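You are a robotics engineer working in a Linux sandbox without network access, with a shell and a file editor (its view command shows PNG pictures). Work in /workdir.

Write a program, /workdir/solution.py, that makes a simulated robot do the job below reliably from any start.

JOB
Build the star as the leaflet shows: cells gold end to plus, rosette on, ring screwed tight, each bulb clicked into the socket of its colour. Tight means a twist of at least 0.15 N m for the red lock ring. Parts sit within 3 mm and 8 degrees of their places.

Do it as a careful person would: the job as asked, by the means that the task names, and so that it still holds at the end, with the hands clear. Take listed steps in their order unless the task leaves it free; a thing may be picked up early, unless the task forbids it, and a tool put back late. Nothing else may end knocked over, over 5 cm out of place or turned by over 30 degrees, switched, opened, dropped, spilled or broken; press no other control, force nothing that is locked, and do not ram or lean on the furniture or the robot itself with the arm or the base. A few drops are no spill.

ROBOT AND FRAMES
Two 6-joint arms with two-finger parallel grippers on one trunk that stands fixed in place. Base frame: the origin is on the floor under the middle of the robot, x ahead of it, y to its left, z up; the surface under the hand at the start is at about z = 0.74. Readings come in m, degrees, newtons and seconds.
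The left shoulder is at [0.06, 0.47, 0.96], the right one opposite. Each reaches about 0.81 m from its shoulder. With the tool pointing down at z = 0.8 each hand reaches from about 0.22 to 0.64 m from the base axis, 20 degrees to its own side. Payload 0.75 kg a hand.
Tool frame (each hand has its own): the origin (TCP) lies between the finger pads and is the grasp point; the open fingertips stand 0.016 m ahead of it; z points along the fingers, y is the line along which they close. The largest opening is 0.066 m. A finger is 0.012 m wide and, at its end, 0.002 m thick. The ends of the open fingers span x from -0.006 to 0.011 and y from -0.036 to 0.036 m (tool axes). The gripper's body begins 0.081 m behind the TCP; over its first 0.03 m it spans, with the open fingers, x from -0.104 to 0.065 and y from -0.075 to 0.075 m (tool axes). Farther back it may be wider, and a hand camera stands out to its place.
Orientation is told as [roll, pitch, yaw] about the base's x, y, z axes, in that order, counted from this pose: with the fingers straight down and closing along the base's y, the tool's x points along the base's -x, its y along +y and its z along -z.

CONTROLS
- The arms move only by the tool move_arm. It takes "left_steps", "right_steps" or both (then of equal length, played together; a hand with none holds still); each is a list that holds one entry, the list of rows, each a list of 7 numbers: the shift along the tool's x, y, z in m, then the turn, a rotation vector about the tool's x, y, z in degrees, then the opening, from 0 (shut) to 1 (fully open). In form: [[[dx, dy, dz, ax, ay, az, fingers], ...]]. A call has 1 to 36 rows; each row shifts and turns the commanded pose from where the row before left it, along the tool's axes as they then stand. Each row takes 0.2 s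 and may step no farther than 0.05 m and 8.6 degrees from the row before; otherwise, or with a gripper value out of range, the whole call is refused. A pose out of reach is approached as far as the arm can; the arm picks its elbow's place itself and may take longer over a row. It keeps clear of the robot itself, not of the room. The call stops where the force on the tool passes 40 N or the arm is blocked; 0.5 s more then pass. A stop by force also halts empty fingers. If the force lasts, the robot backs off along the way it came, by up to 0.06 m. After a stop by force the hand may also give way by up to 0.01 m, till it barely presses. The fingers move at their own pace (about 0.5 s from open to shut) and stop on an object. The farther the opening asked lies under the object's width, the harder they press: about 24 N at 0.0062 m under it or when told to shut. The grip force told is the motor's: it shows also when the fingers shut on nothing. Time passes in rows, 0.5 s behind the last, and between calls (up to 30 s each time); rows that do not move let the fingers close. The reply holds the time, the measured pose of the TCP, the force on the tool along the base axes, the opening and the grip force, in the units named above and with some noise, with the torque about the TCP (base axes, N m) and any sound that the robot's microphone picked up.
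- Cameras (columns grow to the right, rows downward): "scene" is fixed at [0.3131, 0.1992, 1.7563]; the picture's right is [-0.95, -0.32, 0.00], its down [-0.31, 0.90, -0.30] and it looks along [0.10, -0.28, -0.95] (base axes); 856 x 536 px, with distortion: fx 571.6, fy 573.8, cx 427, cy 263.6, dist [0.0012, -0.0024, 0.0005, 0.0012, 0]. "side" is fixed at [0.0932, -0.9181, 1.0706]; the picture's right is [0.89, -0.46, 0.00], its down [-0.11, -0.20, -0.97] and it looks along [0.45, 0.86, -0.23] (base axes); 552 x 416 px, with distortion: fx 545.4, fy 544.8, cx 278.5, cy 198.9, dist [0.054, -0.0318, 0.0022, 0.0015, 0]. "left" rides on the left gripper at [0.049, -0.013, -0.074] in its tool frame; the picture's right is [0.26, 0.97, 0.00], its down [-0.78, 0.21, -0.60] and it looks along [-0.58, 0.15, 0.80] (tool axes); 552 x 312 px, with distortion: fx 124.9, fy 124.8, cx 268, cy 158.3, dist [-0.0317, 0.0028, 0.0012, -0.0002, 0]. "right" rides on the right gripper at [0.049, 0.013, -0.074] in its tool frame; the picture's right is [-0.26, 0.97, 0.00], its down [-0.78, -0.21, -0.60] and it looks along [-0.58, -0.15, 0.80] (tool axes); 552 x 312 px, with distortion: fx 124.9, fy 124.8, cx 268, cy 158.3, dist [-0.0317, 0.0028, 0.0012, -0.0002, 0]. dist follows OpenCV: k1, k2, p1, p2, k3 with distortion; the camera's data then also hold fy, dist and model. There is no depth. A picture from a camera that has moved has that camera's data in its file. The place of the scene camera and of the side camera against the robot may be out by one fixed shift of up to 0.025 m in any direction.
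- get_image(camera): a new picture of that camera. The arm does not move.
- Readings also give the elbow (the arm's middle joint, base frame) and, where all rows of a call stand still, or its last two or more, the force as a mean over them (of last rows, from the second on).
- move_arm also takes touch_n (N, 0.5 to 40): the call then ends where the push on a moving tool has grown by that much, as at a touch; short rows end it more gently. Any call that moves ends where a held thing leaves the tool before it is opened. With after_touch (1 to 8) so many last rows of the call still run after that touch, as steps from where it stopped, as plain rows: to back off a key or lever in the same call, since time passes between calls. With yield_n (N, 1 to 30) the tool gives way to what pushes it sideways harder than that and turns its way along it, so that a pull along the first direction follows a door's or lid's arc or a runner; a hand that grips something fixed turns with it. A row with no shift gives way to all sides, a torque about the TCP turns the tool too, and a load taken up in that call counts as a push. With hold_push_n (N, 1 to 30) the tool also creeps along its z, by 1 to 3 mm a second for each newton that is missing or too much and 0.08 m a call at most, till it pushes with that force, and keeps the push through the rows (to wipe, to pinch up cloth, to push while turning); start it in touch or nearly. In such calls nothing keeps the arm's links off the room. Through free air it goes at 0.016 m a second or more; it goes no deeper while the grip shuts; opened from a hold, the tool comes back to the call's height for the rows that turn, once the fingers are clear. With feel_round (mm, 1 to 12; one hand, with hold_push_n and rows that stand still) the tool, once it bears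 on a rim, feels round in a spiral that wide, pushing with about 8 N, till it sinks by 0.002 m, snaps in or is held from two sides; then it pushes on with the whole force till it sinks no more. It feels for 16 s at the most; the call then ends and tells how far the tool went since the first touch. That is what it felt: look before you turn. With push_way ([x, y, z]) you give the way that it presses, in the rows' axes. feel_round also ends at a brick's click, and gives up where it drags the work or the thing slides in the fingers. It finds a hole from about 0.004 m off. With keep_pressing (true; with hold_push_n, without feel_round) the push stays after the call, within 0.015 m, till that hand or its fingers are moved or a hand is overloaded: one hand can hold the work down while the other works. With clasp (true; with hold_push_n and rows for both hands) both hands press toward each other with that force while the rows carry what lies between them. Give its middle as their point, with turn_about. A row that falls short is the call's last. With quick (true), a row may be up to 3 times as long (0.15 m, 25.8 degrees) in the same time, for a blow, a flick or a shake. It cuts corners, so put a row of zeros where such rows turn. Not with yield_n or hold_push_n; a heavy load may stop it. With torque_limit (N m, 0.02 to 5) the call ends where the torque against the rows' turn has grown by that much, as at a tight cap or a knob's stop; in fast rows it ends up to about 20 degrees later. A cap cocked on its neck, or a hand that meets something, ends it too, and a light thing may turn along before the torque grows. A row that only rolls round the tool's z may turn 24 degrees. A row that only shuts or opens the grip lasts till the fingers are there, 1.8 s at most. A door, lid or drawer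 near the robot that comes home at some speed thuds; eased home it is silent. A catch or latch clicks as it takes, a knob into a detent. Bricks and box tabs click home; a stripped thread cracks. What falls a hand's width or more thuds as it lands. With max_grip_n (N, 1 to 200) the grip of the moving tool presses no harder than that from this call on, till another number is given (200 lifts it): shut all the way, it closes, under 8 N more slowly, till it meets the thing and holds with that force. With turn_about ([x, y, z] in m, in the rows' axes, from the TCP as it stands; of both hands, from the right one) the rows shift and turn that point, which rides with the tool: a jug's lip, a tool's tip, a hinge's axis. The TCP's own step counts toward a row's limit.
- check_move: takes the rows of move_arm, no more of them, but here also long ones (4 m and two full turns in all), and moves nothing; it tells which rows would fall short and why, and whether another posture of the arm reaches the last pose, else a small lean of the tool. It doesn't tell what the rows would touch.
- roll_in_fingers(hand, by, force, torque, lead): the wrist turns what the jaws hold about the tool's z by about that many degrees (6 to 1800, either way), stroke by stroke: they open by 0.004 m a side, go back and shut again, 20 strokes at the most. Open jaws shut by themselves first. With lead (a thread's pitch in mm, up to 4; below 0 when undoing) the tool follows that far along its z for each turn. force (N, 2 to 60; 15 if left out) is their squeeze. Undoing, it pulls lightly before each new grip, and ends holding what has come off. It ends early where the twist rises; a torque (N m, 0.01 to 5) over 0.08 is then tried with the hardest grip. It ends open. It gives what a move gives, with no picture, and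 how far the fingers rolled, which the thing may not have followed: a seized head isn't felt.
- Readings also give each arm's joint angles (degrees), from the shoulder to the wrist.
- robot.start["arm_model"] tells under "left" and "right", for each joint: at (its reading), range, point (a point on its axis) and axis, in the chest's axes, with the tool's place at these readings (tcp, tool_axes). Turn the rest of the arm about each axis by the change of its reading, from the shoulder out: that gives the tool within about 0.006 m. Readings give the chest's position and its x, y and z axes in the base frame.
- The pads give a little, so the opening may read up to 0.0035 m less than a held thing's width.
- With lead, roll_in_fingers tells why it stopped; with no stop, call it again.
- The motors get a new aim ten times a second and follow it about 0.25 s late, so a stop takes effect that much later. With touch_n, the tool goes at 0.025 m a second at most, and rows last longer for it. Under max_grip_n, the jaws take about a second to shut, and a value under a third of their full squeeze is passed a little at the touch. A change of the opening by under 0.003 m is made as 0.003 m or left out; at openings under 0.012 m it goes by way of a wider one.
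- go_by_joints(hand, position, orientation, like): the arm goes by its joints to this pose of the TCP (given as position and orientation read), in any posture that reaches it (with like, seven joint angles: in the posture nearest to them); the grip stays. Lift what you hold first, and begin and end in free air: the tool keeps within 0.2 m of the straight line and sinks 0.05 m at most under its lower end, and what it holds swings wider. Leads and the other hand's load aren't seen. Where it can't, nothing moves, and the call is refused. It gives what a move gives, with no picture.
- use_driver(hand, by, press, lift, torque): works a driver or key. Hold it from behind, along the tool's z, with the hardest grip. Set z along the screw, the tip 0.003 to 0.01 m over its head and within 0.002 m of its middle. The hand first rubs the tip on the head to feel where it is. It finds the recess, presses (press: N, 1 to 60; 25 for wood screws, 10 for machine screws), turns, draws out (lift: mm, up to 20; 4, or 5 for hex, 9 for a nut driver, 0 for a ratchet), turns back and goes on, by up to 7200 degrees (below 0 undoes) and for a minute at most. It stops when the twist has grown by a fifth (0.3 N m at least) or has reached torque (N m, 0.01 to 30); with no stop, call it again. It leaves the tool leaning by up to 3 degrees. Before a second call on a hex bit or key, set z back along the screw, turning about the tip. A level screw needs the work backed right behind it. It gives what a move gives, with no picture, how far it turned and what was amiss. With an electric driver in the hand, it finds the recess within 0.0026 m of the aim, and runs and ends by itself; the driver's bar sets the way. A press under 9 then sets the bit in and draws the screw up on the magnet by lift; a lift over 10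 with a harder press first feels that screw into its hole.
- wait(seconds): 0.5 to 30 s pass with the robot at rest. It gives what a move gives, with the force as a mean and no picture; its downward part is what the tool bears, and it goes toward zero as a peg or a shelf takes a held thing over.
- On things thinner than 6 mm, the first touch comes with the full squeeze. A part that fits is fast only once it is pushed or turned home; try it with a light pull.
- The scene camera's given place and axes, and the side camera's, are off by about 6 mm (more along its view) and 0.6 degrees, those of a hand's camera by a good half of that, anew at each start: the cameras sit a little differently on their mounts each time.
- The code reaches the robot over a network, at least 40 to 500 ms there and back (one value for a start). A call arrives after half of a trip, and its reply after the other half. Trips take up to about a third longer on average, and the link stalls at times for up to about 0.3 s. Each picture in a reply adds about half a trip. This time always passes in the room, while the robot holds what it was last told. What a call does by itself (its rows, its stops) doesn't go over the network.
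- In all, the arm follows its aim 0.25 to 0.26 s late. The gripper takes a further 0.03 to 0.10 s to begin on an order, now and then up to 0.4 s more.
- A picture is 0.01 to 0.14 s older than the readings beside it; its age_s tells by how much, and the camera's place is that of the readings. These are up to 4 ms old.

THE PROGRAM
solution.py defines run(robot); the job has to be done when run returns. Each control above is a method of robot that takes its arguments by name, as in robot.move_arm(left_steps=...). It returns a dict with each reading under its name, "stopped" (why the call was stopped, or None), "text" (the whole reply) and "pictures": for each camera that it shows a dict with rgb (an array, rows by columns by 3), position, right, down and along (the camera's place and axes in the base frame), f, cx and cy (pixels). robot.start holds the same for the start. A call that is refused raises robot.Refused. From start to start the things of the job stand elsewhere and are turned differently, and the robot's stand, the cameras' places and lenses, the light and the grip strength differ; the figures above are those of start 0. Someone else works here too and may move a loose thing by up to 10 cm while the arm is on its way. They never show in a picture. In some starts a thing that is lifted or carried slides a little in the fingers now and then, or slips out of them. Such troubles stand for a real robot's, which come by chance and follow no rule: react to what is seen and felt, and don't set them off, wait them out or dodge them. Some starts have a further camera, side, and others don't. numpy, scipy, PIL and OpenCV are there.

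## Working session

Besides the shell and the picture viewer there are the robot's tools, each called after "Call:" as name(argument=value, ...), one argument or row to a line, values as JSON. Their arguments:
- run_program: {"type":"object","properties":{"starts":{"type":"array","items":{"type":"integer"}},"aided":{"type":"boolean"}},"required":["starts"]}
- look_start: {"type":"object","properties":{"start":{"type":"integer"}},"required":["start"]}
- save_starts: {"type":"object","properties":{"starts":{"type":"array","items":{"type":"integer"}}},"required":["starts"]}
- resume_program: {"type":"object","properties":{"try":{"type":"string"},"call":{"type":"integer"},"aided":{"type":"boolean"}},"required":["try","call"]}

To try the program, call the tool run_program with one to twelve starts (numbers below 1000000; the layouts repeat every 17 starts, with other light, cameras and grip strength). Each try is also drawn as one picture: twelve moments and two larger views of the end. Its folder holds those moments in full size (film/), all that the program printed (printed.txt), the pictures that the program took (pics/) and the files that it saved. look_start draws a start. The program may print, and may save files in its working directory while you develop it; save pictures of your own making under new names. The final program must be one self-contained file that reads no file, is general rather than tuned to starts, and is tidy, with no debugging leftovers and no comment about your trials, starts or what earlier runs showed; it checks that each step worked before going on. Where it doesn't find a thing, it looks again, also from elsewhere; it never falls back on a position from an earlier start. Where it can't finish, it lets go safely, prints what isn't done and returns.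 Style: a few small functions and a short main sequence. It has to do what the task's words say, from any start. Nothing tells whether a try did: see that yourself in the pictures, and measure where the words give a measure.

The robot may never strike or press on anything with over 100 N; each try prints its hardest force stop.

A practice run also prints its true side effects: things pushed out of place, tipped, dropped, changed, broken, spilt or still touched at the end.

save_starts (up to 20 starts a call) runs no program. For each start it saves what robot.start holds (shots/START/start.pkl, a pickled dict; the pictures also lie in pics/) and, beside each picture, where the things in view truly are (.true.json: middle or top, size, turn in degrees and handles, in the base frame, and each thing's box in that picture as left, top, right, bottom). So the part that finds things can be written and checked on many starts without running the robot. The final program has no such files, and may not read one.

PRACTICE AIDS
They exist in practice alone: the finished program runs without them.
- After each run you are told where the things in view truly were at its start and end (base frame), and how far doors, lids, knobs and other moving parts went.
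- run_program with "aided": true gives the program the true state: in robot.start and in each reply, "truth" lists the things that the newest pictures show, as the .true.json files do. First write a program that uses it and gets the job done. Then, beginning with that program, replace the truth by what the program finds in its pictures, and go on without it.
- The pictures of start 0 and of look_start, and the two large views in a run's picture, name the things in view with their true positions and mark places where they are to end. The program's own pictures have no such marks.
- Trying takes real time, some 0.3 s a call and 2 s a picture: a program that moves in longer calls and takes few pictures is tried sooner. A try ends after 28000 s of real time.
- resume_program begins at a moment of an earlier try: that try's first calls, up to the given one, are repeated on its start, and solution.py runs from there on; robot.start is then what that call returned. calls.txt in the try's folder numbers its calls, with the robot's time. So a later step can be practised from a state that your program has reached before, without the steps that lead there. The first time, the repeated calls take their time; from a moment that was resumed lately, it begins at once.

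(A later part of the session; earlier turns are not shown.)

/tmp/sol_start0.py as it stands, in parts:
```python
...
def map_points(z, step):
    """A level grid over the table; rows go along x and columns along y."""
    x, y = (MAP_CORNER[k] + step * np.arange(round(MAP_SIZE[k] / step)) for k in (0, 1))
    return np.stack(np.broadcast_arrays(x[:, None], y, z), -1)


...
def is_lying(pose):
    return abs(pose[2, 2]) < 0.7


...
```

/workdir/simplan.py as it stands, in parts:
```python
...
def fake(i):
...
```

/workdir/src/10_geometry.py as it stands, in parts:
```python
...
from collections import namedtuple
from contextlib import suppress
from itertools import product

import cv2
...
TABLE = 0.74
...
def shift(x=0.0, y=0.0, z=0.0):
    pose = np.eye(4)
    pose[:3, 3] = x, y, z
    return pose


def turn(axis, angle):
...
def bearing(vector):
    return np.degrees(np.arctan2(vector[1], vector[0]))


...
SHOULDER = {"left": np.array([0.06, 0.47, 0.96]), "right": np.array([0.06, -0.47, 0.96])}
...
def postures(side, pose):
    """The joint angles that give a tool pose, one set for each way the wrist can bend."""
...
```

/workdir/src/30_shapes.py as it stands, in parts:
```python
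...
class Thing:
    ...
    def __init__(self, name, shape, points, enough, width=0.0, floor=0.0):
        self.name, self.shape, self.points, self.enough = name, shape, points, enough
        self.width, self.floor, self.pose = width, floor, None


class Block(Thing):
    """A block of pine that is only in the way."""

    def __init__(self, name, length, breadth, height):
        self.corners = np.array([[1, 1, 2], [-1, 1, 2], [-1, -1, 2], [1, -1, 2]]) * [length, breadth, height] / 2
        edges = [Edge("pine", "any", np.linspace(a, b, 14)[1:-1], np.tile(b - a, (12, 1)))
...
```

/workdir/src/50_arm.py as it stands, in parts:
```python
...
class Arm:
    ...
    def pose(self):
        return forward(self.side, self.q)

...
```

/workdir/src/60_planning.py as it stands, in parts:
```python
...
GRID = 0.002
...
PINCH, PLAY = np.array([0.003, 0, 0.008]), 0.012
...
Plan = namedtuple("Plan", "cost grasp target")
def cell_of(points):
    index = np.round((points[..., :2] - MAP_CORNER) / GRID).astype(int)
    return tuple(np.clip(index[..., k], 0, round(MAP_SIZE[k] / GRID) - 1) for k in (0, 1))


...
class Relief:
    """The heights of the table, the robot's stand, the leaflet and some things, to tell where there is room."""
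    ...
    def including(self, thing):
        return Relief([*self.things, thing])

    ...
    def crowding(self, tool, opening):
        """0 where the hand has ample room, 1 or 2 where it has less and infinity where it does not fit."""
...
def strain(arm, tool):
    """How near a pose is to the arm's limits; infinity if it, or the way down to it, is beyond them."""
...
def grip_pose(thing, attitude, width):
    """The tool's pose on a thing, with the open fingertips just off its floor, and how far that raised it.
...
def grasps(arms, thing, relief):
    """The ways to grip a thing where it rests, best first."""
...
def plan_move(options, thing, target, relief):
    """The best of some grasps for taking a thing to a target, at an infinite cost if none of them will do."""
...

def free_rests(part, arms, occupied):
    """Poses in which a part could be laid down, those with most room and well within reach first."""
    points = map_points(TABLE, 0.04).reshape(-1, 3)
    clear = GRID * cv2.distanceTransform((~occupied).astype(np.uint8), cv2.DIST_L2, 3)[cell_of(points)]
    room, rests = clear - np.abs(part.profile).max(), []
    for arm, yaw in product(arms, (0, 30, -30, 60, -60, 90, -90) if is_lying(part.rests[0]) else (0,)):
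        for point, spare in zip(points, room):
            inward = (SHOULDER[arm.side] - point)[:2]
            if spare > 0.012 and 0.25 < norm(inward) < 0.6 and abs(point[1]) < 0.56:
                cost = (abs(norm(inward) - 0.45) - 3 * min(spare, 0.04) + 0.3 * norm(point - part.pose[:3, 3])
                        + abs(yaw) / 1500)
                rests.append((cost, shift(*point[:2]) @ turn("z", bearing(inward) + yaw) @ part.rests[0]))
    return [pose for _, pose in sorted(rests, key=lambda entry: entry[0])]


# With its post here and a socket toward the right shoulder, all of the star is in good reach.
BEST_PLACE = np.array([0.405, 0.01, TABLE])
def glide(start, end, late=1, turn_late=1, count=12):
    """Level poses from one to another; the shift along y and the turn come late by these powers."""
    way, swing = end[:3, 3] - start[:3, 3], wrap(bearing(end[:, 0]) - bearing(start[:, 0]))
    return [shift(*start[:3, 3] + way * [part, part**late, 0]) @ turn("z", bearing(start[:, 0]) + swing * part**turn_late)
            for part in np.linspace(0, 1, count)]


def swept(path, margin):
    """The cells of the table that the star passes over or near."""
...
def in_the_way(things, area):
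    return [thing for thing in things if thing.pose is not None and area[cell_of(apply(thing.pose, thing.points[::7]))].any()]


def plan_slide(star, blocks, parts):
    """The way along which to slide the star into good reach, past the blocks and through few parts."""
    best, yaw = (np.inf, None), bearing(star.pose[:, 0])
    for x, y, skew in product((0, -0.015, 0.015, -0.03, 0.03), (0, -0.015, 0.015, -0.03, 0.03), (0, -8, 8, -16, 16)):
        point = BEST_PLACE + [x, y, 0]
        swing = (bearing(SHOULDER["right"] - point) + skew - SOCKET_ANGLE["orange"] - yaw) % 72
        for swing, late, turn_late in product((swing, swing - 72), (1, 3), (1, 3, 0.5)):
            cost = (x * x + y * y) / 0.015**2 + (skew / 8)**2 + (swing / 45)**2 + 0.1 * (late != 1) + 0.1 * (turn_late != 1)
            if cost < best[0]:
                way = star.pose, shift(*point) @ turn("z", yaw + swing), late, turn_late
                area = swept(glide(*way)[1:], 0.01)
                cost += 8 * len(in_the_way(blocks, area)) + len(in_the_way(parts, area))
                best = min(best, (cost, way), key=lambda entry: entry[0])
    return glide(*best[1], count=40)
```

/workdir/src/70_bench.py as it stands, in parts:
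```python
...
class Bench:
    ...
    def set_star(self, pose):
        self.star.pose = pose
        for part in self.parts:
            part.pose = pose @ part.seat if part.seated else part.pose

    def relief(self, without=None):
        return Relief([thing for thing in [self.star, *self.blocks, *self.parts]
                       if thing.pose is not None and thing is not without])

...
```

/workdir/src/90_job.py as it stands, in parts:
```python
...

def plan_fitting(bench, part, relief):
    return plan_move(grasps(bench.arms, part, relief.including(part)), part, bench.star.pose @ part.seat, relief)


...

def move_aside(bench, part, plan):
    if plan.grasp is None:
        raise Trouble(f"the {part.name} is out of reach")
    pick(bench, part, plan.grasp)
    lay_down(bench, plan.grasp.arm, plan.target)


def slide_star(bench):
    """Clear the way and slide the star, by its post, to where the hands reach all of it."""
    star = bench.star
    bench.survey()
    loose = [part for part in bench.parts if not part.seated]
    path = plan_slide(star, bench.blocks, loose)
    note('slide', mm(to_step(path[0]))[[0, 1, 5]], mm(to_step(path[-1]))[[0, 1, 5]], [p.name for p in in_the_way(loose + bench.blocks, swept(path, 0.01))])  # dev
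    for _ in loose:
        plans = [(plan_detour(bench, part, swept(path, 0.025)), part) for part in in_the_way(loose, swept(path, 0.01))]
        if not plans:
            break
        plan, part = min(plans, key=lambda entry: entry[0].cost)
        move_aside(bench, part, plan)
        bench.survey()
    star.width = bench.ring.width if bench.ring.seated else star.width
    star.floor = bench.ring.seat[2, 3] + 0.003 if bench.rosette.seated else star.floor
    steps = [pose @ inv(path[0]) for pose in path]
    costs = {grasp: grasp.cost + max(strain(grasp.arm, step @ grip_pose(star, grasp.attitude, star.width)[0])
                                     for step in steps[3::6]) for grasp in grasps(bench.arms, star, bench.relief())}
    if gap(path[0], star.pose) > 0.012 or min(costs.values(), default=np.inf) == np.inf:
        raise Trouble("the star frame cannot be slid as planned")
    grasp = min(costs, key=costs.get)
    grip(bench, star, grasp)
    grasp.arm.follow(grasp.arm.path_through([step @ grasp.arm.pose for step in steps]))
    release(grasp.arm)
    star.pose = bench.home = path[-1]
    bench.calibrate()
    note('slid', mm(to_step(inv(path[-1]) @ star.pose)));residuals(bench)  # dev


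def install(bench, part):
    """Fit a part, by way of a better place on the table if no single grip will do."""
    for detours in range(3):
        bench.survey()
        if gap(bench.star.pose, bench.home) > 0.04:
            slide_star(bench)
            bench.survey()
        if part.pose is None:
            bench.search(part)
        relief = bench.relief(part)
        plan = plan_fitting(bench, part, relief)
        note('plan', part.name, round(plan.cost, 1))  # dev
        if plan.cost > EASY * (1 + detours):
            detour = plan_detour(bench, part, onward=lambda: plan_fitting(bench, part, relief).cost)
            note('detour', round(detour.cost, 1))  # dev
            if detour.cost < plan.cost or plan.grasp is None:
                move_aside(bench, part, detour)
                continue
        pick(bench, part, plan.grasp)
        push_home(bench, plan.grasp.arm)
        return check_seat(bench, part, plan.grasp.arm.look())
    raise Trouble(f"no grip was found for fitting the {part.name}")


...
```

```bash
cd /workdir && python - <<'E'
s=open('src/60_planning.py').read()
a=s.index("def free_rests");b=s.index("# With its post here")
s=s[:a]+'''def free_rests(part, arm, occupied):
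    """Poses in which a part could lie for an arm, those with most room, in good reach and close by first."""
    points = map_points(TABLE, 0.04).reshape(-1, 3)
    clear = GRID * cv2.distanceTransform((~occupied).astype(np.uint8), cv2.DIST_L2, 3)[cell_of(points)]
    rests = []
    for point, room in zip(points, clear - np.abs(part.profile).max()):
        inward = (SHOULDER[arm.side] - point)[:2]
        if room > 0.012 and 0.25 < norm(inward) < 0.6 and abs(point[1]) < 0.54:
            cost = abs(norm(inward) - 0.45) - 3 * min(room, 0.04) + 0.3 * norm(point - part.pose[:3, 3])
            rests += [(cost + abs(yaw) / 1500, shift(*point[:2]) @ turn("z", bearing(inward) + yaw) @ part.rests[0])
                      for yaw in ((0, 30, -30, 60, -60, 90, -90) if is_lying(part.rests[0]) else (0,))]
    return [pose for _, pose in sorted(rests, key=lambda entry: entry[0])]


def plan_fitting(arms, part, star, relief):
    return plan_move(grasps(arms, part, relief.including(part)), part, star.pose @ part.seat, relief)


def plan_detour(arms, part, star, relief, keep_free=False):
    """The best way to lay a part down elsewhere, counting what it costs to fit it from there."""
    options, best = grasps(arms, part, relief.including(part)), Plan(np.inf, None, None)
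    able = [SHOULDER[side] for side in {grasp.arm.side for grasp in options}]
    later = Relief([star if thing.name == star.name else thing for thing in relief.things])
    for arm in sorted(arms, key=lambda arm: norm(SHOULDER[arm.side] - part.pose[:3, 3])):
        rests = [rest for rest in free_rests(part, arm, (relief.heights > TABLE + 0.002) | keep_free)
                 if any(norm((shoulder - rest[:3, 3])[:2]) < 0.62 for shoulder in able)]
        for count, rest in enumerate(rests[:50]):
            if best.cost < 4 + count / 5:
                break
            plan = plan_move(options, part, rest, relief)
            if plan.cost / 2 < best.cost:
                onward = plan_fitting([arm], part.at(rest), star, later).cost
                best = min(best, plan._replace(cost=plan.cost / 2 + min(onward, 30)), key=lambda entry: entry.cost)
    return best


'''+s[b:]
s=s.replace('''                area = swept(glide(*way)[1:], 0.01)
                cost += 8 * len(in_the_way(blocks, area)) + len(in_the_way(parts, area))
''','''                path = glide(*way)[1:]
                cost += 8 * len(in_the_way(blocks, swept(path, 0.008))) + len(in_the_way(parts, swept(path, 0.016)))
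''')
open('src/60_planning.py','w').write(s)
s=open('src/30_shapes.py').read()
s=s.replace('''        self.width, self.floor, self.pose = width, floor, None
''','''        self.width, self.floor, self.pose = width, floor, None

    def at(self, pose):
        """The same thing, imagined elsewhere."""
        other = copy(self)
        other.pose = pose
        return other
''')
open('src/30_shapes.py','w').write(s)
s=open('src/10_geometry.py').read().replace("from contextlib import suppress\n","from contextlib import suppress\nfrom copy import copy\n");open('src/10_geometry.py','w').write(s)
s=open('src/90_job.py').read()
a=s.index("def plan_fitting");b=s.index("def move_aside")
s=s[:a]+s[b:]
s=s.replace('''        plans = [(plan_detour(bench, part, swept(path, 0.025)), part) for part in in_the_way(loose, swept(path, 0.01))]
        if not plans:
            break
        plan, part = min(plans, key=lambda entry: entry[0].cost)
        move_aside(bench, part, plan)
''','''        blocking = in_the_way(loose, swept(path, 0.016))
        if not blocking:
            break
        part = max(blocking, key=lambda part: len(grasps(bench.arms, part, bench.relief())))
        move_aside(bench, part, plan_detour(bench.arms, part, star.at(path[-1]), bench.relief(part), swept(path, 0.02)))
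''')
s=s.replace("plan = plan_fitting(bench, part, relief)","plan = plan_fitting(bench.arms, part, bench.star, relief)").replace("plan_detour(bench, part, onward=lambda: plan_fitting(bench, part, relief).cost)","plan_detour(bench.arms, part, bench.star, relief)")
open('src/90_job.py','w').write(s)
E
(python simplan.py 0 1 2 3 4 5 6 7 8 > /tmp/a.txt 2>&1 &  python simplan.py 9 10 11 12 13 14 15 16 > /tmp/b.txt 2>&1; wait); cat /tmp/a.txt /tmp/b.txt | sed -E 's/\[[a-z]{3}_[lr]-?[0-9]+_[0-3]\+[0-3]\]/./g'
```

```text
0 16s STAR r(60, 35) ->(0.405,0.010,-8) blocks:0 0s cel>l(0.25,-0.04) . . TROUBLE the rosette is out of reach
1 23s whi>r(0.53,-0.40) ora>r(0.49,-0.52) STAR l(320, 25) ->(0.405,0.025,8) blocks:0 8s . . . . . . . . gre>r(0.53,-0.40) . blu>r(0.53,-0.40) .
2 7s STAR r(40, 25) ->(0.405,0.010,8) blocks:0 0s . . . . . . . yel>r(0.49,-0.40) . . .
3 5s STAR r(40, 15) ->(0.405,0.010,8) blocks:0 0s . . . . whi>r(0.41,-0.20) . . . . . .
4 9s STAR r(20, 25) ->(0.405,-0.005,0) blocks:0 0s . . . . . . . yel>r(0.37,-0.20) . blu>r(0.53,-0.48) . .
5 23s blu>l(0.53,0.48) gre>r(0.37,-0.20) cel>l(0.25,-0.04) STAR l(0, 35) ->(0.405,0.025,8) blocks:0 9s . . . . whi>r(0.49,-0.48) . . . . . yel>r(0.53,-0.40) .
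6 24s blu>r(0.41,-0.24) cel>l(0.29,0.16) STAR r(40, 35) ->(0.405,0.010,-0) blocks:0 6s cel>l(0.25,-0.04) . . . . whi>r(0.37,-0.16) . yel>r(0.53,-0.52) . . [red_r45_5+1] . .
7 24s gre>r(0.37,-0.44) cel>r(0.41,-0.32) STAR r(40, 35) ->(0.390,0.010,8) blocks:0 6s cel>l(0.45,0.24) . . . . whi>r(0.45,-0.24) . . . ora>r(0.41,-0.24) . . .
8 22s blu>r(0.49,-0.40) ora>r(0.53,-0.48) cel>r(0.41,-0.16) STAR l(340, 35) ->(0.405,0.025,8) blocks:0 13s . . . . whi>r(0.45,-0.52) . . . . yel>r(0.53,-0.40) . .
9 28s whi>r(0.49,-0.40) blu>r(0.53,-0.48) cel>l(0.53,0.44) STAR l(0, 45) ->(0.405,0.025,8) blocks:0 15s . . . . . . ora>r(0.49,-0.44) . [gre_r45_6+1] . yel>r(0.37,-0.20) .
10 32s STAR r(40, 25) ->(0.405,0.010,0) blocks:0 0s cel>l(0.45,0.24) . cel>r(0.33,0.12) . . . . . . ora>r(0.45,-0.24) . . red>r(0.45,-0.24) .
11 19s yel>r(0.37,-0.28) red>r(0.53,-0.48) cel>l(0.29,0.16) STAR l(320, 35) ->(0.405,0.010,-0) blocks:0 12s . . . . . . . . gre>r(0.53,-0.48) . .
12 27s gre>r(0.37,-0.40) ora>r(0.37,-0.52) cel>l(0.45,0.28) STAR r(40, 25) ->(0.390,0.010,8) blocks:0 12s cel>l(0.25,-0.04) . . . . . . . . . .
13 20s red>r(0.49,-0.48) cel>r(0.41,-0.20) STAR r(60, 45) ->(0.405,0.010,-0) blocks:0 5s . . . . whi>r(0.41,-0.16) . . . ora>r(0.53,-0.48) . gre>r(0.37,-0.20) . .
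14 16s blu>r(0.41,-0.16) cel>l(0.29,0.16) STAR l(320, 35) ->(0.405,0.010,-0) blocks:0 5s . . . . whi>r(0.53,-0.48) . . . [ora_r45_4+1] gre>r(0.49,-0.48) . .
15 12s blu>r(0.41,-0.24) gre>r(0.49,-0.44) ora>r(0.53,-0.52) cel>l(0.53,0.32) STAR l(340, 45) ->(0.420,-0.020,8) blocks:0 10s . . . . . . . . . .
16 6s gre>r(0.37,-0.24) STAR l(320, 25) ->(0.405,0.010,-8) blocks:0 1s cel>l(0.49,0.52) . . . . . . . . . .
```

```bash
cd /workdir && cat > t.py <<'E'
from simplan import *
b=fake(0);slide_star(b);b.set_star(b.home);p=b.rosette;rel=b.relief(p);a=b.arms[0]
for h in (320,330,340,350):
  for tilt in (30,35,40,45,50):
    T=grip_pose(p,(h,tilt,0),p.width)[0];P=postures('left',T)
    print(h,tilt,P and P[0].round(),round(float(strain(a,T)),1),rel.including(p).crowding(T,p.width+PLAY))
E
python t.py
```

```text
320 30 [] inf 1
320 35 [] inf 1
320 40 [-21.  72.  33. -20.  38.  30.] inf 1
320 45 [-21.  68.  43. -29.  28.  40.] inf 1
320 50 [-20.  67.  49. -44.  21.  55.] inf 1
330 30 [] inf 1
330 35 [-24.  76.  22.  -5.  47.   9.] inf 1
330 40 [-23.  70.  38.  -8.  33.  11.] inf 1
330 45 [-23.  67.  47. -12.  22.  16.] inf 1
330 50 [-23.  65.  53. -23.  13.  27.] inf 1
340 30 [] inf 1
340 35 [-26.  76.  22.   4.  47.  -8.] inf 1
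340 40 [-26.  70.  38.   7.  33. -10.] inf 1
340 45 [-26.  67.  47.  11.  22. -14.] inf 1
340 50 [-26.  65.  53.  21.  13. -24.] inf 1
350 30 [] inf 1
350 35 [] inf 1
350 40 [-28.  72.  34.  19.  37. -29.] inf 1
350 45 [-28.  68.  43.  28.  28. -39.] inf 1
350 50 [-29.  66.  50.  44.  21. -54.] inf 1
```

```bash
cd /workdir && wc -l src/*.py && cat src/10_geometry.py src/20_vision.py src/30_shapes.py
```

```text
  124 src/10_geometry.py
  166 src/20_vision.py
  163 src/30_shapes.py
   94 src/40_finding.py
  265 src/50_arm.py
  198 src/60_planning.py
  109 src/70_bench.py
  141 src/80_handling.py
  141 src/90_job.py
 1401 total
"""Build the pepper-light star: cells, rosette, lock ring, white bulb, coloured bulbs.

The arms are first calibrated on pictures of the star frame. Every part is then
measured with a hand camera before it is gripped, in the fingers and in its seat.
Lengths are in metres, angles in degrees, poses are 4 x 4 matrices.
"""
from collections import namedtuple
from contextlib import suppress
from copy import copy
from itertools import product

import cv2
import numpy as np
from numpy.linalg import inv, norm
from scipy.optimize import least_squares
from scipy.spatial.transform import Rotation

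UP = np.array([0.0, 0.0, 1.0])
TABLE = 0.74


class Trouble(Exception):
    """A step did not work out."""


# ---------------------------------------------------------------- geometry

def shift(x=0.0, y=0.0, z=0.0):
    pose = np.eye(4)
    pose[:3, 3] = x, y, z
    return pose


def turn(axis, angle):
    i, j = {"x": (1, 2), "y": (2, 0), "z": (0, 1)}[axis]
    pose = np.eye(4)
    pose[i, i] = pose[j, j] = np.cos(np.radians(angle))
    pose[j, i] = np.sin(np.radians(angle))
    pose[i, j] = -pose[j, i]
    return pose


def from_step(step):
    """The pose of a shift followed by a rotation vector."""
    pose = shift(*step[:3])
    pose[:3, :3] = cv2.Rodrigues(np.radians(np.asarray(step[3:], float)))[0]
    return pose


def to_step(pose):
    return np.r_[pose[:3, 3], Rotation.from_matrix(pose[:3, :3]).as_rotvec(degrees=True)]


def apply(pose, points):
    return np.asarray(points) @ pose[:3, :3].T + pose[:3, 3]


def wrap(angle):
    return (angle + 180) % 360 - 180


def bearing(vector):
    return np.degrees(np.arctan2(vector[1], vector[0]))


def polar(radius, angle, z=0.0):
    angle = np.radians(angle)
    return np.stack(np.broadcast_arrays(radius * np.cos(angle), radius * np.sin(angle), z), -1)


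def angle_between(a, b):
    return np.degrees(np.arccos(np.clip(a @ b / norm(a) / norm(b), -1, 1)))


def gap(a, b):
    """The level distance between two poses."""
    return norm(a[:2, 3] - b[:2, 3])


def covers(corners, point):
    """Whether a point lies over or under a polygon."""
    return cv2.pointPolygonTest(corners[:, :2].astype(np.float32), point[:2].tolist(), False) > 0


def pointing(point, heading, tilt):
    """The tool at a point, its fingers tilted from straight down toward a heading."""
    return shift(*point) @ turn("z", heading) @ turn("y", 180 - tilt)


# -------------------------------------------------------------- kinematics

SHOULDER = {"left": np.array([0.06, 0.47, 0.96]), "right": np.array([0.06, -0.47, 0.96])}
UPPER_ARM, ELBOW_KINK, FOREARM, HAND = 0.30585, 11.227, 0.3, 0.1997
JOINT_LOW = np.array([-170, -95, 22, -168, -100, -168])
JOINT_HIGH = np.array([170, 66, 168, 168, 121, 168])


def forward(side, q):
    elbow = shift(*SHOULDER[side]) @ turn("z", q[0]) @ turn("y", q[1] + ELBOW_KINK) @ shift(z=UPPER_ARM)
    wrist = elbow @ turn("y", q[2] - ELBOW_KINK) @ shift(z=FOREARM)
    return wrist @ turn("z", q[3]) @ turn("y", q[4]) @ turn("z", q[5]) @ shift(z=HAND)


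def postures(side, pose):
    """The joint angles that give a tool pose, one set for each way the wrist can bend."""
    wrist = pose[:3, 3] - HAND * pose[:3, 2] - SHOULDER[side]
    span = norm(wrist)
    if not 0.05 < span < UPPER_ARM + FOREARM:
        return []
    bend = np.degrees(np.arccos((span**2 - UPPER_ARM**2 - FOREARM**2) / (2 * UPPER_ARM * FOREARM)))
    rise = np.degrees(np.arccos((span**2 + UPPER_ARM**2 - FOREARM**2) / (2 * UPPER_ARM * span)))
    arm = [bearing(wrist), angle_between(wrist, UP) - rise - ELBOW_KINK, bend + ELBOW_KINK]
    rest = (turn("z", arm[0]) @ turn("y", arm[1] + arm[2]))[:3, :3].T @ pose[:3, :3]
    roll, pitch, spin = bearing(rest[:, 2]), angle_between(rest[:, 2], UP), bearing(rest[2] * [-1, 1, 1])
    return [np.r_[arm, roll, pitch, spin], np.r_[arm, wrap(roll + 180), -pitch, wrap(spin + 180)]]


def jacobian(side, q, point):
    """The shift of a point in the tool's frame, and the tool's turn, for one degree of each joint."""
    here = forward(side, q)
    moved = [forward(side, q + 0.01 * unit) for unit in np.eye(6)]
    return np.array([np.r_[apply(pose, point) - apply(here, point), to_step(pose @ inv(here))[3:]]
                     for pose in moved]).T / 0.01


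# ------------------------------------------------------------------ vision

# Hue from, hue span, saturation from and to, and value from and to, with the star's board as white.
COLOURS = {
    "red": (338, 31, 0.45, 1, 0.25, 9),
    "orange": (10, 24, 0.66, 1, 0.4, 9),
    "yellow": (46, 22, 0.5, 1, 0.35, 9),
    "green": (105, 60, 0.45, 1, 0.3, 9),
    "blue": (205, 45, 0.4, 1, 0.2, 9),
    "white": (0, 360, 0, 0.17, 0.66, 9),
    "gold": (32, 15, 0.48, 1, 0.3, 9),
    "brass": (34, 24, 0.33, 1, 0.2, 9),
    "dark green": (70, 120, 0.15, 1, 0, 0.5),
    "black": (0, 360, 0, 0.36, 0, 0.36),
    "dark": (0, 360, 0, 1, 0, 0.5),
    "finger": (0, 360, 0, 1, 0, 0.36),
    "pine": (29, 12, 0.25, 0.52, 0.5, 9),
    "ground": (0, 70, 0.05, 0.7, 0.22, 0.85),
    "any": (0, 360, 0, 1, 0, 9),
}
Edge = namedtuple("Edge", "inside outside points tangents")
Fit = namedtuple("Fit", "pose weights count share")


def within(hsv, bounds):
    start, span, pale, vivid, dim, bright = np.moveaxis(np.asarray(bounds, np.float32), -1, 0)
    return (((hsv[..., 0] - start) % 360 <= span) & (hsv[..., 1] >= pale) & (hsv[..., 1] <= vivid)
            & (hsv[..., 2] >= dim) & (hsv[..., 2] <= bright))


class View:
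    """A picture, its colours balanced, with the camera's pose in the base frame."""

    def __init__(self, picture, pose, white):
        self.picture, self.pose = picture, pose
        self.rgb = (picture["rgb"] / white).astype(np.float32)

    def project(self, points):
        """The pixels of points; far off the picture for those that it does not show."""
        lens, local = self.picture, apply(inv(self.pose), points)
        depth = np.maximum(local[..., 2], 1e-3)
        x, y = local[..., 0] / depth, local[..., 1] / depth
        k1, k2, p1, p2, k3 = lens["dist"]
        r = np.minimum(x * x + y * y, 1.6 * (lens["cx"]**2 + lens["cy"]**2) / lens["f"]**2)
        gain = 1 + r * (k1 + r * (k2 + r * k3))
        u = x * gain + 2 * p1 * x * y + p2 * (r + 2 * x * x)
        v = y * gain + 2 * p2 * x * y + p1 * (r + 2 * y * y)
        pixels = np.stack([lens["f"] * u + lens["cx"], lens["fy"] * v + lens["cy"]], -1)
        return np.where(local[..., 2:] > 0.01, pixels, -1e4)

    def sample(self, pixels):
        pixels = np.clip(pixels, -1e4, 1e4).astype(np.float32)
        return cv2.remap(self.rgb, pixels[..., 0], pixels[..., 1], cv2.INTER_LINEAR)

    def colours(self, points):
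        """Hue, saturation and value at a two-dimensional array of points."""
        return cv2.cvtColor(self.sample(self.project(points)), cv2.COLOR_RGB2HSV)


def camera_pose(picture):
    pose = shift(*picture["position"])
    pose[:3, :3] = Rotation.from_matrix(np.c_[picture["right"], picture["down"], picture["along"]]).as_matrix()
    return pose


def find_edges(view, shape, pose, reach):
    """Search across a shape's outline for the changes of colour that it should show.

    Gives the outline's points, their normals in the picture, the pixels found and which were found.
    """
    edges = shape(apply(inv(pose), view.pose[:3, 3]))
    points, tangents = (np.concatenate([edge[k] for edge in edges]) for k in (2, 3))
    inside, outside = (np.array([[COLOURS[edge[k]]] for edge in edges for _ in edge.points]) for k in (0, 1))
    pixels = view.project(apply(pose, points))
    along = view.project(apply(pose, points + 1e-5 * tangents / norm(tangents, axis=1)[:, None])) - pixels
    normals = along[:, ::-1] * [-1, 1] / (norm(along, axis=1)[:, None] + 1e-12)
    steps = np.arange(-reach - 2, reach + 2.1, 0.5)
    rgb = view.sample(pixels[:, None] + steps[:, None] * normals[:, None])
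    hsv = cv2.cvtColor(rgb, cv2.COLOR_RGB2HSV)
    slope = np.pad(norm(rgb[:, 2:] - rgb[:, :-2], axis=2), ((0, 0), (1, 1)))
    own, other, middle = within(hsv, inside), within(hsv, outside), slope[:, 4:-4]
    fitting = (own[:, :-8] | own[:, 1:-7]) & other[:, 8:] & ~own[:, 8:]
    peak = (middle >= slope[:, 3:-5]) & (middle >= slope[:, 5:-3]) & (middle > 0.045)
    score = fitting * peak * np.sqrt(middle) * np.exp(-(steps[4:-4] / reach)**2)
    near = score.argmax(1)[:, None] + np.arange(2, 7)
    weight = np.take_along_axis(slope, near, 1)
    weight = weight - 0.5 * weight.min(1, keepdims=True) + 1e-9
    offset = (weight * steps[near]).sum(1) / weight.sum(1)
    return points, normals, pixels + offset[:, None] * normals, score.max(1) > 0


def fit(views, shape, guess, spread, reaches=(8, 5, 3, 2)):
    """Move a shape onto its edges in the views; spread tells how far the guess may be off along its axes."""
    pose, probes = guess, np.diag([1e-5] * 3 + [1e-2] * 3)
    for reach in reaches:
        found = [find_edges(view, shape, pose, reach) for view in views]

        def misses(trial):
            return np.concatenate([((view.project(apply(trial, points[hit])) - pixels[hit]) * normals[hit]).sum(1)
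                                   for view, (points, normals, pixels, hit) in zip(views, found)])

        for _ in range(4):
            miss = misses(pose)
            slopes = np.array([(misses(pose @ from_step(probe)) - miss) / probe.sum() for probe in probes]).T
            trust = 1 / (1 + (4 * miss / reach)**2) / (0.4 * reach)**2
            weights = slopes.T @ (slopes * trust[:, None])
            hold = 1 / np.square(spread)
            pull = slopes.T @ (trust * miss) + hold * to_step(inv(guess) @ pose)
            pose = pose @ from_step(-np.linalg.solve(weights + np.diag(hold), pull))
    count = int((np.abs(misses(pose)) < 0.9).sum())
    return Fit(pose, weights, count, count / sum(len(entry[0]) for entry in found))


def rim(inside, outside, radius, z, centre=(0, 0, 0), count=24):
    """A circle about the z axis seen from above; a negative radius makes it the edge of a hole."""
    angles = np.arange(count) * 360 / count
    return Edge(inside, outside, polar(radius, angles, z) + centre, polar(1, angles + 90))


def flanks(inside, outside, profile, eye):
    """The two sides that an eye sees of a body of revolution, given as pairs of height and radius."""
    heights, radii = np.transpose(profile)
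    ends = np.linspace(heights[0], heights[-1], int(np.ptp(heights) / 0.003) + 2)
    z = np.tile((ends[1:] + ends[:-1]) / 2, 2)
    radius, slope = np.interp(z, heights, radii), np.tile(np.diff(np.interp(ends, heights, radii)) / np.diff(ends), 2)
    cosine = (radius + slope * (eye[2] - z)) / (norm(eye[:2]) + 1e-9)
    angles = bearing(eye) + np.degrees(np.arccos(np.clip(cosine, -1, 1))) * np.repeat([1, -1], len(z) // 2)
    points, shown = polar(radius, angles, z), np.abs(cosine) < 1
    return Edge(inside, outside, points[shown], np.cross(polar(1, angles, -slope), points - eye)[shown])


def arc(inside, outside, z, radius, eye, way, end=False):
    """The part of a circle round a body that an eye sees; the inside colour lies that way along z."""
    far = end and (eye[2] - z) * way < 0
    angles = bearing(eye) + 180 * far + np.linspace(-1, 1, int(radius / 0.0015) + 2) * (45 if radius < 0.015 else 80)
    return Edge(inside, outside, polar(radius, angles, z), polar(-way if far else way, angles + 90))


MAP_CORNER, MAP_SIZE = np.array([0.17, -0.72]), np.array([0.66, 1.44])
TABLE_TINT = np.array([0.59, 0.45, 0.355])


def map_points(z, step):
    """A level grid over the table; rows go along x and columns along y."""
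    x, y = (MAP_CORNER[k] + step * np.arange(round(MAP_SIZE[k] / step)) for k in (0, 1))
    return np.stack(np.broadcast_arrays(x[:, None], y, z), -1)


def white_of(picture, pose, cast):
    """The colour of white in a picture: its level from the table, its cast from the star's board if in view."""
    raw = View(picture, pose, 1.0)
    rgb = raw.sample(raw.project(map_points(TABLE, 0.005)[14:-14, 34:-34])).reshape(1, -1, 3)
    hsv = cv2.cvtColor(rgb, cv2.COLOR_RGB2HSV)
    wood = within(hsv, (0, 45, 0.2, 0.7, 45, 255))
    if wood.sum() < 50:
        return 220 * (np.ones(3) if cast is None else cast)
    white = np.median(rgb[wood], 0) / TABLE_TINT
    if cast is not None:
        white = white[0] * cast
    board = within(cv2.cvtColor((rgb / white).astype(np.float32), cv2.COLOR_RGB2HSV), COLOURS["white"])
    board &= rgb.max(2) < 252
    if cast is None and board.sum() > 300:
        white = white[0] * np.median(rgb[board] / rgb[board][:, :1], 0)
    return white


# ------------------------------------------------------------------ shapes

BOARD, SOCKET_TOP, SHOULDER_TOP, POST_TOP = 0.012, 0.026, 0.0365, 0.0614
SOCKET_ANGLE = {"orange": 18, "red": 90, "yellow": 162, "green": 234, "blue": 306}
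SOCKETS = {colour: polar(0.113, angle) for colour, angle in SOCKET_ANGLE.items()}
STAR_CORNERS = polar(np.tile([0.1665, 0.0787], 5), 18 + 36 * np.arange(10), BOARD)
BULB_FOOT, BULB_COLLAR = -0.033, -0.0216
GLASS = [(-0.0108, 0.0083), (-0.0075, 0.0102), (-0.0035, 0.0113), (0.001, 0.0115), (0.0055, 0.0112),
         (0.01, 0.01), (0.015, 0.0084), (0.02, 0.0063), (0.0245, 0.0037), (0.027, 0.001)]


def star_shape(eye):
    """The frame has its origin on the table under the post, and its plus marks toward x."""
    edges = []
    for k, (a, b) in enumerate(zip(STAR_CORNERS, np.roll(STAR_CORNERS, -1, 0))):
        parts = np.linspace(0.05, 0.8, 12) if k % 2 else np.linspace(0.2, 0.95, 12)
        edges.append(Edge("white", "ground", a + parts[:, None] * (b - a), np.tile(b - a, (12, 1))))
    for colour, centre in SOCKETS.items():
        edges += [rim(colour, "white", 0.01645, BOARD + 0.0011, centre),
                  rim(colour, "dark", -0.0058, SOCKET_TOP, centre, 12)]
    return edges + [flanks("dark green", "white", [(0.016, 0.0168), (0.032, 0.0168)], eye),
                    rim("dark green", "white", 0.0168, BOARD),
                    rim("white", "dark", -0.0059, POST_TOP, count=12)]


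FINGERTIP = 0.018
# Edges of a finger that its camera sees, in mm, with y counted from the tip's inner face.
FINGER_EDGES = np.array([[[-2.9, 0.4, 12.8], [-22.8, 5.6, -45.0]], [[3.0, 0.0, 17.0], [-2.6, 0.1, 14.6]],
                         [[16.4, 17.5, -22.9], [8.6, 3.3, 13.9]], [[13.5, 5.5, -46.3], [17.5, 6.0, -50.6]],
                         [[20.3, 7.3, -53.3], [16.9, 7.6, -55.2]], [[-18.1, 7.2, -59.6], [-18.1, 7.2, -66.4]]])


def finger_shape(opening):
    edges = []
    for side, (ends, count) in product((1, -1), zip(FINGER_EDGES, (14, 3, 12, 4, 3, 4))):
        a, b = (ends / 1000 + [0, opening / 2, 0]) * [1, side, 1]
        edges.append(Edge("finger", "any", np.linspace(a, b, count), np.tile(side * (b - a), (count, 1))))
    return lambda eye: edges


def revolve(profile, centre=(0, 0, 0), step=0.0014):
    """Points all over a body of revolution and its top."""
    corners = np.r_[profile, [[profile[-1][0], 0]]]
    line = np.concatenate([np.linspace(a, b, int(norm(b - a) / step) + 2) for a, b in zip(corners, corners[1:])])
    return centre + np.concatenate([polar(radius, np.arange(0, 360, np.degrees(step / (radius + step))), z)
                                    for z, radius in line])


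def block(xs, ys, zs, step):
    """Points all over the faces of a box."""
    points = np.stack(np.meshgrid(*[np.linspace(a, b, int((b - a) / step) + 2) for a, b in (xs, ys, zs)]), -1)
    points = points.reshape(-1, 3)
    return points[((points == points.min(0)) | (points == points.max(0))).any(1)]


def star_points():
    flat = block((-0.17, 0.17), (-0.17, 0.17), (BOARD, BOARD), 0.0014)
    board = flat[[covers(STAR_CORNERS, point) for point in flat]]
    clips = [block(sorted([0.016 * end, 0.03 * end]), (y - 0.01, y + 0.01), (0.029, 0.029), 0.0014)
             for end, y in product((1, -1), (0.04, -0.04))]
    return np.concatenate([board, *clips, revolve([(SHOULDER_TOP, 0.0168)]), revolve([(POST_TOP, 0.013)])]
                          + [revolve([(0.014, 0.0165), (0.014, 0.011), (SOCKET_TOP, 0.011)], centre)
                             for centre in SOCKETS.values()])


def finger_points():
    """The outside of the finger at +y, with y counted from its tip's inner face."""
    points = []
    for back in np.r_[0:0.03:0.003, 0.03:0.1:0.007]:
        wide = min(back, 0.07)
        points.append(block((-0.002 - 0.33 * wide, 0.008 + 0.25 * wide), (0.09 * wide, 0.0025 + 0.39 * back),
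                            (FINGERTIP - back,) * 2, 0.005 + back / 5))
    return np.unique(np.concatenate(points), axis=0)


STAR_POINTS, FINGER_POINTS = star_points(), finger_points()
# The rail, the hand camera, the block opposite it and the wrist.
HAND_POINTS = np.concatenate([block((-0.035, 0.035), (-0.075, 0.075), (-0.12, -0.081), 0.016),
                              block((0.035, 0.064), (-0.028, 0.028), (-0.1, -0.071), 0.014),
                              block((-0.104, -0.035), (-0.03, 0.03), (-0.14, -0.092), 0.016),
                              block((-0.045, 0.045), (-0.04, 0.04), (-0.23, -0.12), 0.022)])


class Thing:
    """Something on the table: its edges as a function of the eye, points on its surface and its pose.

    The fingers grip it across a width and stay above a floor; enough is the share of its edges that proves it.
    """

    def __init__(self, name, shape, points, enough, width=0.0, floor=0.0):
        self.name, self.shape, self.points, self.enough = name, shape, points, enough
        self.width, self.floor, self.pose = width, floor, None

    def at(self, pose):
        """The same thing, imagined elsewhere."""
        other = copy(self)
        other.pose = pose
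        return other


class Block(Thing):
    """A block of pine that is only in the way."""

    def __init__(self, name, length, breadth, height):
        self.corners = np.array([[1, 1, 2], [-1, 1, 2], [-1, -1, 2], [1, -1, 2]]) * [length, breadth, height] / 2
        edges = [Edge("pine", "any", np.linspace(a, b, 14)[1:-1], np.tile(b - a, (12, 1)))
                 for a, b in zip(self.corners, np.roll(self.corners, -1, 0))]
        super().__init__(name, lambda eye: edges, block(*self.corners[[2, 0]].T, 0.0014), 0.4)


class Part(Thing):
    """A body of revolution about z: bands of one colour each, as pairs of height and radius.

    Its rests are the poses, above the table's origin, in which it may be found. In the star's
    frame it belongs at its seat, and first meets the star that much higher, at its entry.
    """

    def __init__(self, name, bands, rests, seat, entry, push, width, floor, bore=0.0):
        self.bands, self.rests, self.seat, self.entry, self.push, self.bore = bands, rests, seat, entry, push, bore
        self.profile, self.seated = np.concatenate([profile for _, profile in bands]), False
        super().__init__(name, self.edges, revolve(self.profile), 0.45, width, floor)

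    def edges(self, eye):
        (first, _), (last, _) = self.bands[0], self.bands[-1]
        edges = [flanks(colour, "any", profile, eye) for colour, profile in self.bands]
        edges += [arc(above, below, *profile[0], eye, 1)
                  for (below, _), (above, profile) in zip(self.bands, self.bands[1:])]
        edges += [arc(first, "any", *self.profile[0], eye, 1, True), arc(last, "any", *self.profile[-1], eye, -1, True)]
        if self.bore:
            edges.append(rim(last, "any", -self.bore, self.profile[-1, 0]))
        elif angle_between(eye, UP) < 25:
            edges = [edges[len(self.bands) - 1], rim(last, "any", *self.profile[self.profile[:, 1].argmax(), ::-1])]
        if self.profile[0, 1] > 0.03:
            edges = [rim(first, "any", *self.profile[0, ::-1], count=60), edges[-1]]
        return edges


def lying(height, dip=0):
    return shift(z=TABLE + height) @ turn("y", 90 + dip)


def make_cell(y):
    bands = [("black", [(-0.025, 0.007), (0.0085, 0.007)]), ("gold", [(0.0085, 0.007), (0.0245, 0.007)])]
    return Part("cell", bands, [lying(0.007)], shift(0, y, 0.024) @ turn("y", 90), 0.007, 16, 0.014, -0.0055)


def make_rosette():
    bands = [("gold", [(0.004, 0.061), (0.005, 0.0223), (0.013, 0.0223)])]
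    return Part("rosette", bands, [shift(z=TABLE)], shift(z=SHOULDER_TOP), 0.025, 8, 0.0446, 0.005, 0.0127)


def make_ring():
    bands = [("red", [(0, 0.0202), (0.013, 0.0202)])]
    return Part("ring", bands, [shift(z=TABLE)], shift(z=SHOULDER_TOP + 0.013), 0.013, 8, 0.0404, 0.003, 0.0128)


def make_bulb(colour):
    bands = [("brass", [(BULB_FOOT, 0.0047), (-0.031, 0.0052), (BULB_COLLAR, 0.0052)]),
             ("dark green", [(BULB_COLLAR, 0.0085), (GLASS[0][0], 0.0085)]), (colour, GLASS)]
    mouth = POST_TOP * UP if colour == "white" else SOCKETS[colour] + SOCKET_TOP * UP
    return Part(f"{colour} bulb", bands, [lying(0.0115, 5), shift(z=TABLE + 0.04)], shift(*mouth - BULB_COLLAR * UP),
                BULB_COLLAR - BULB_FOOT, 14, 0.023, -0.012)
```

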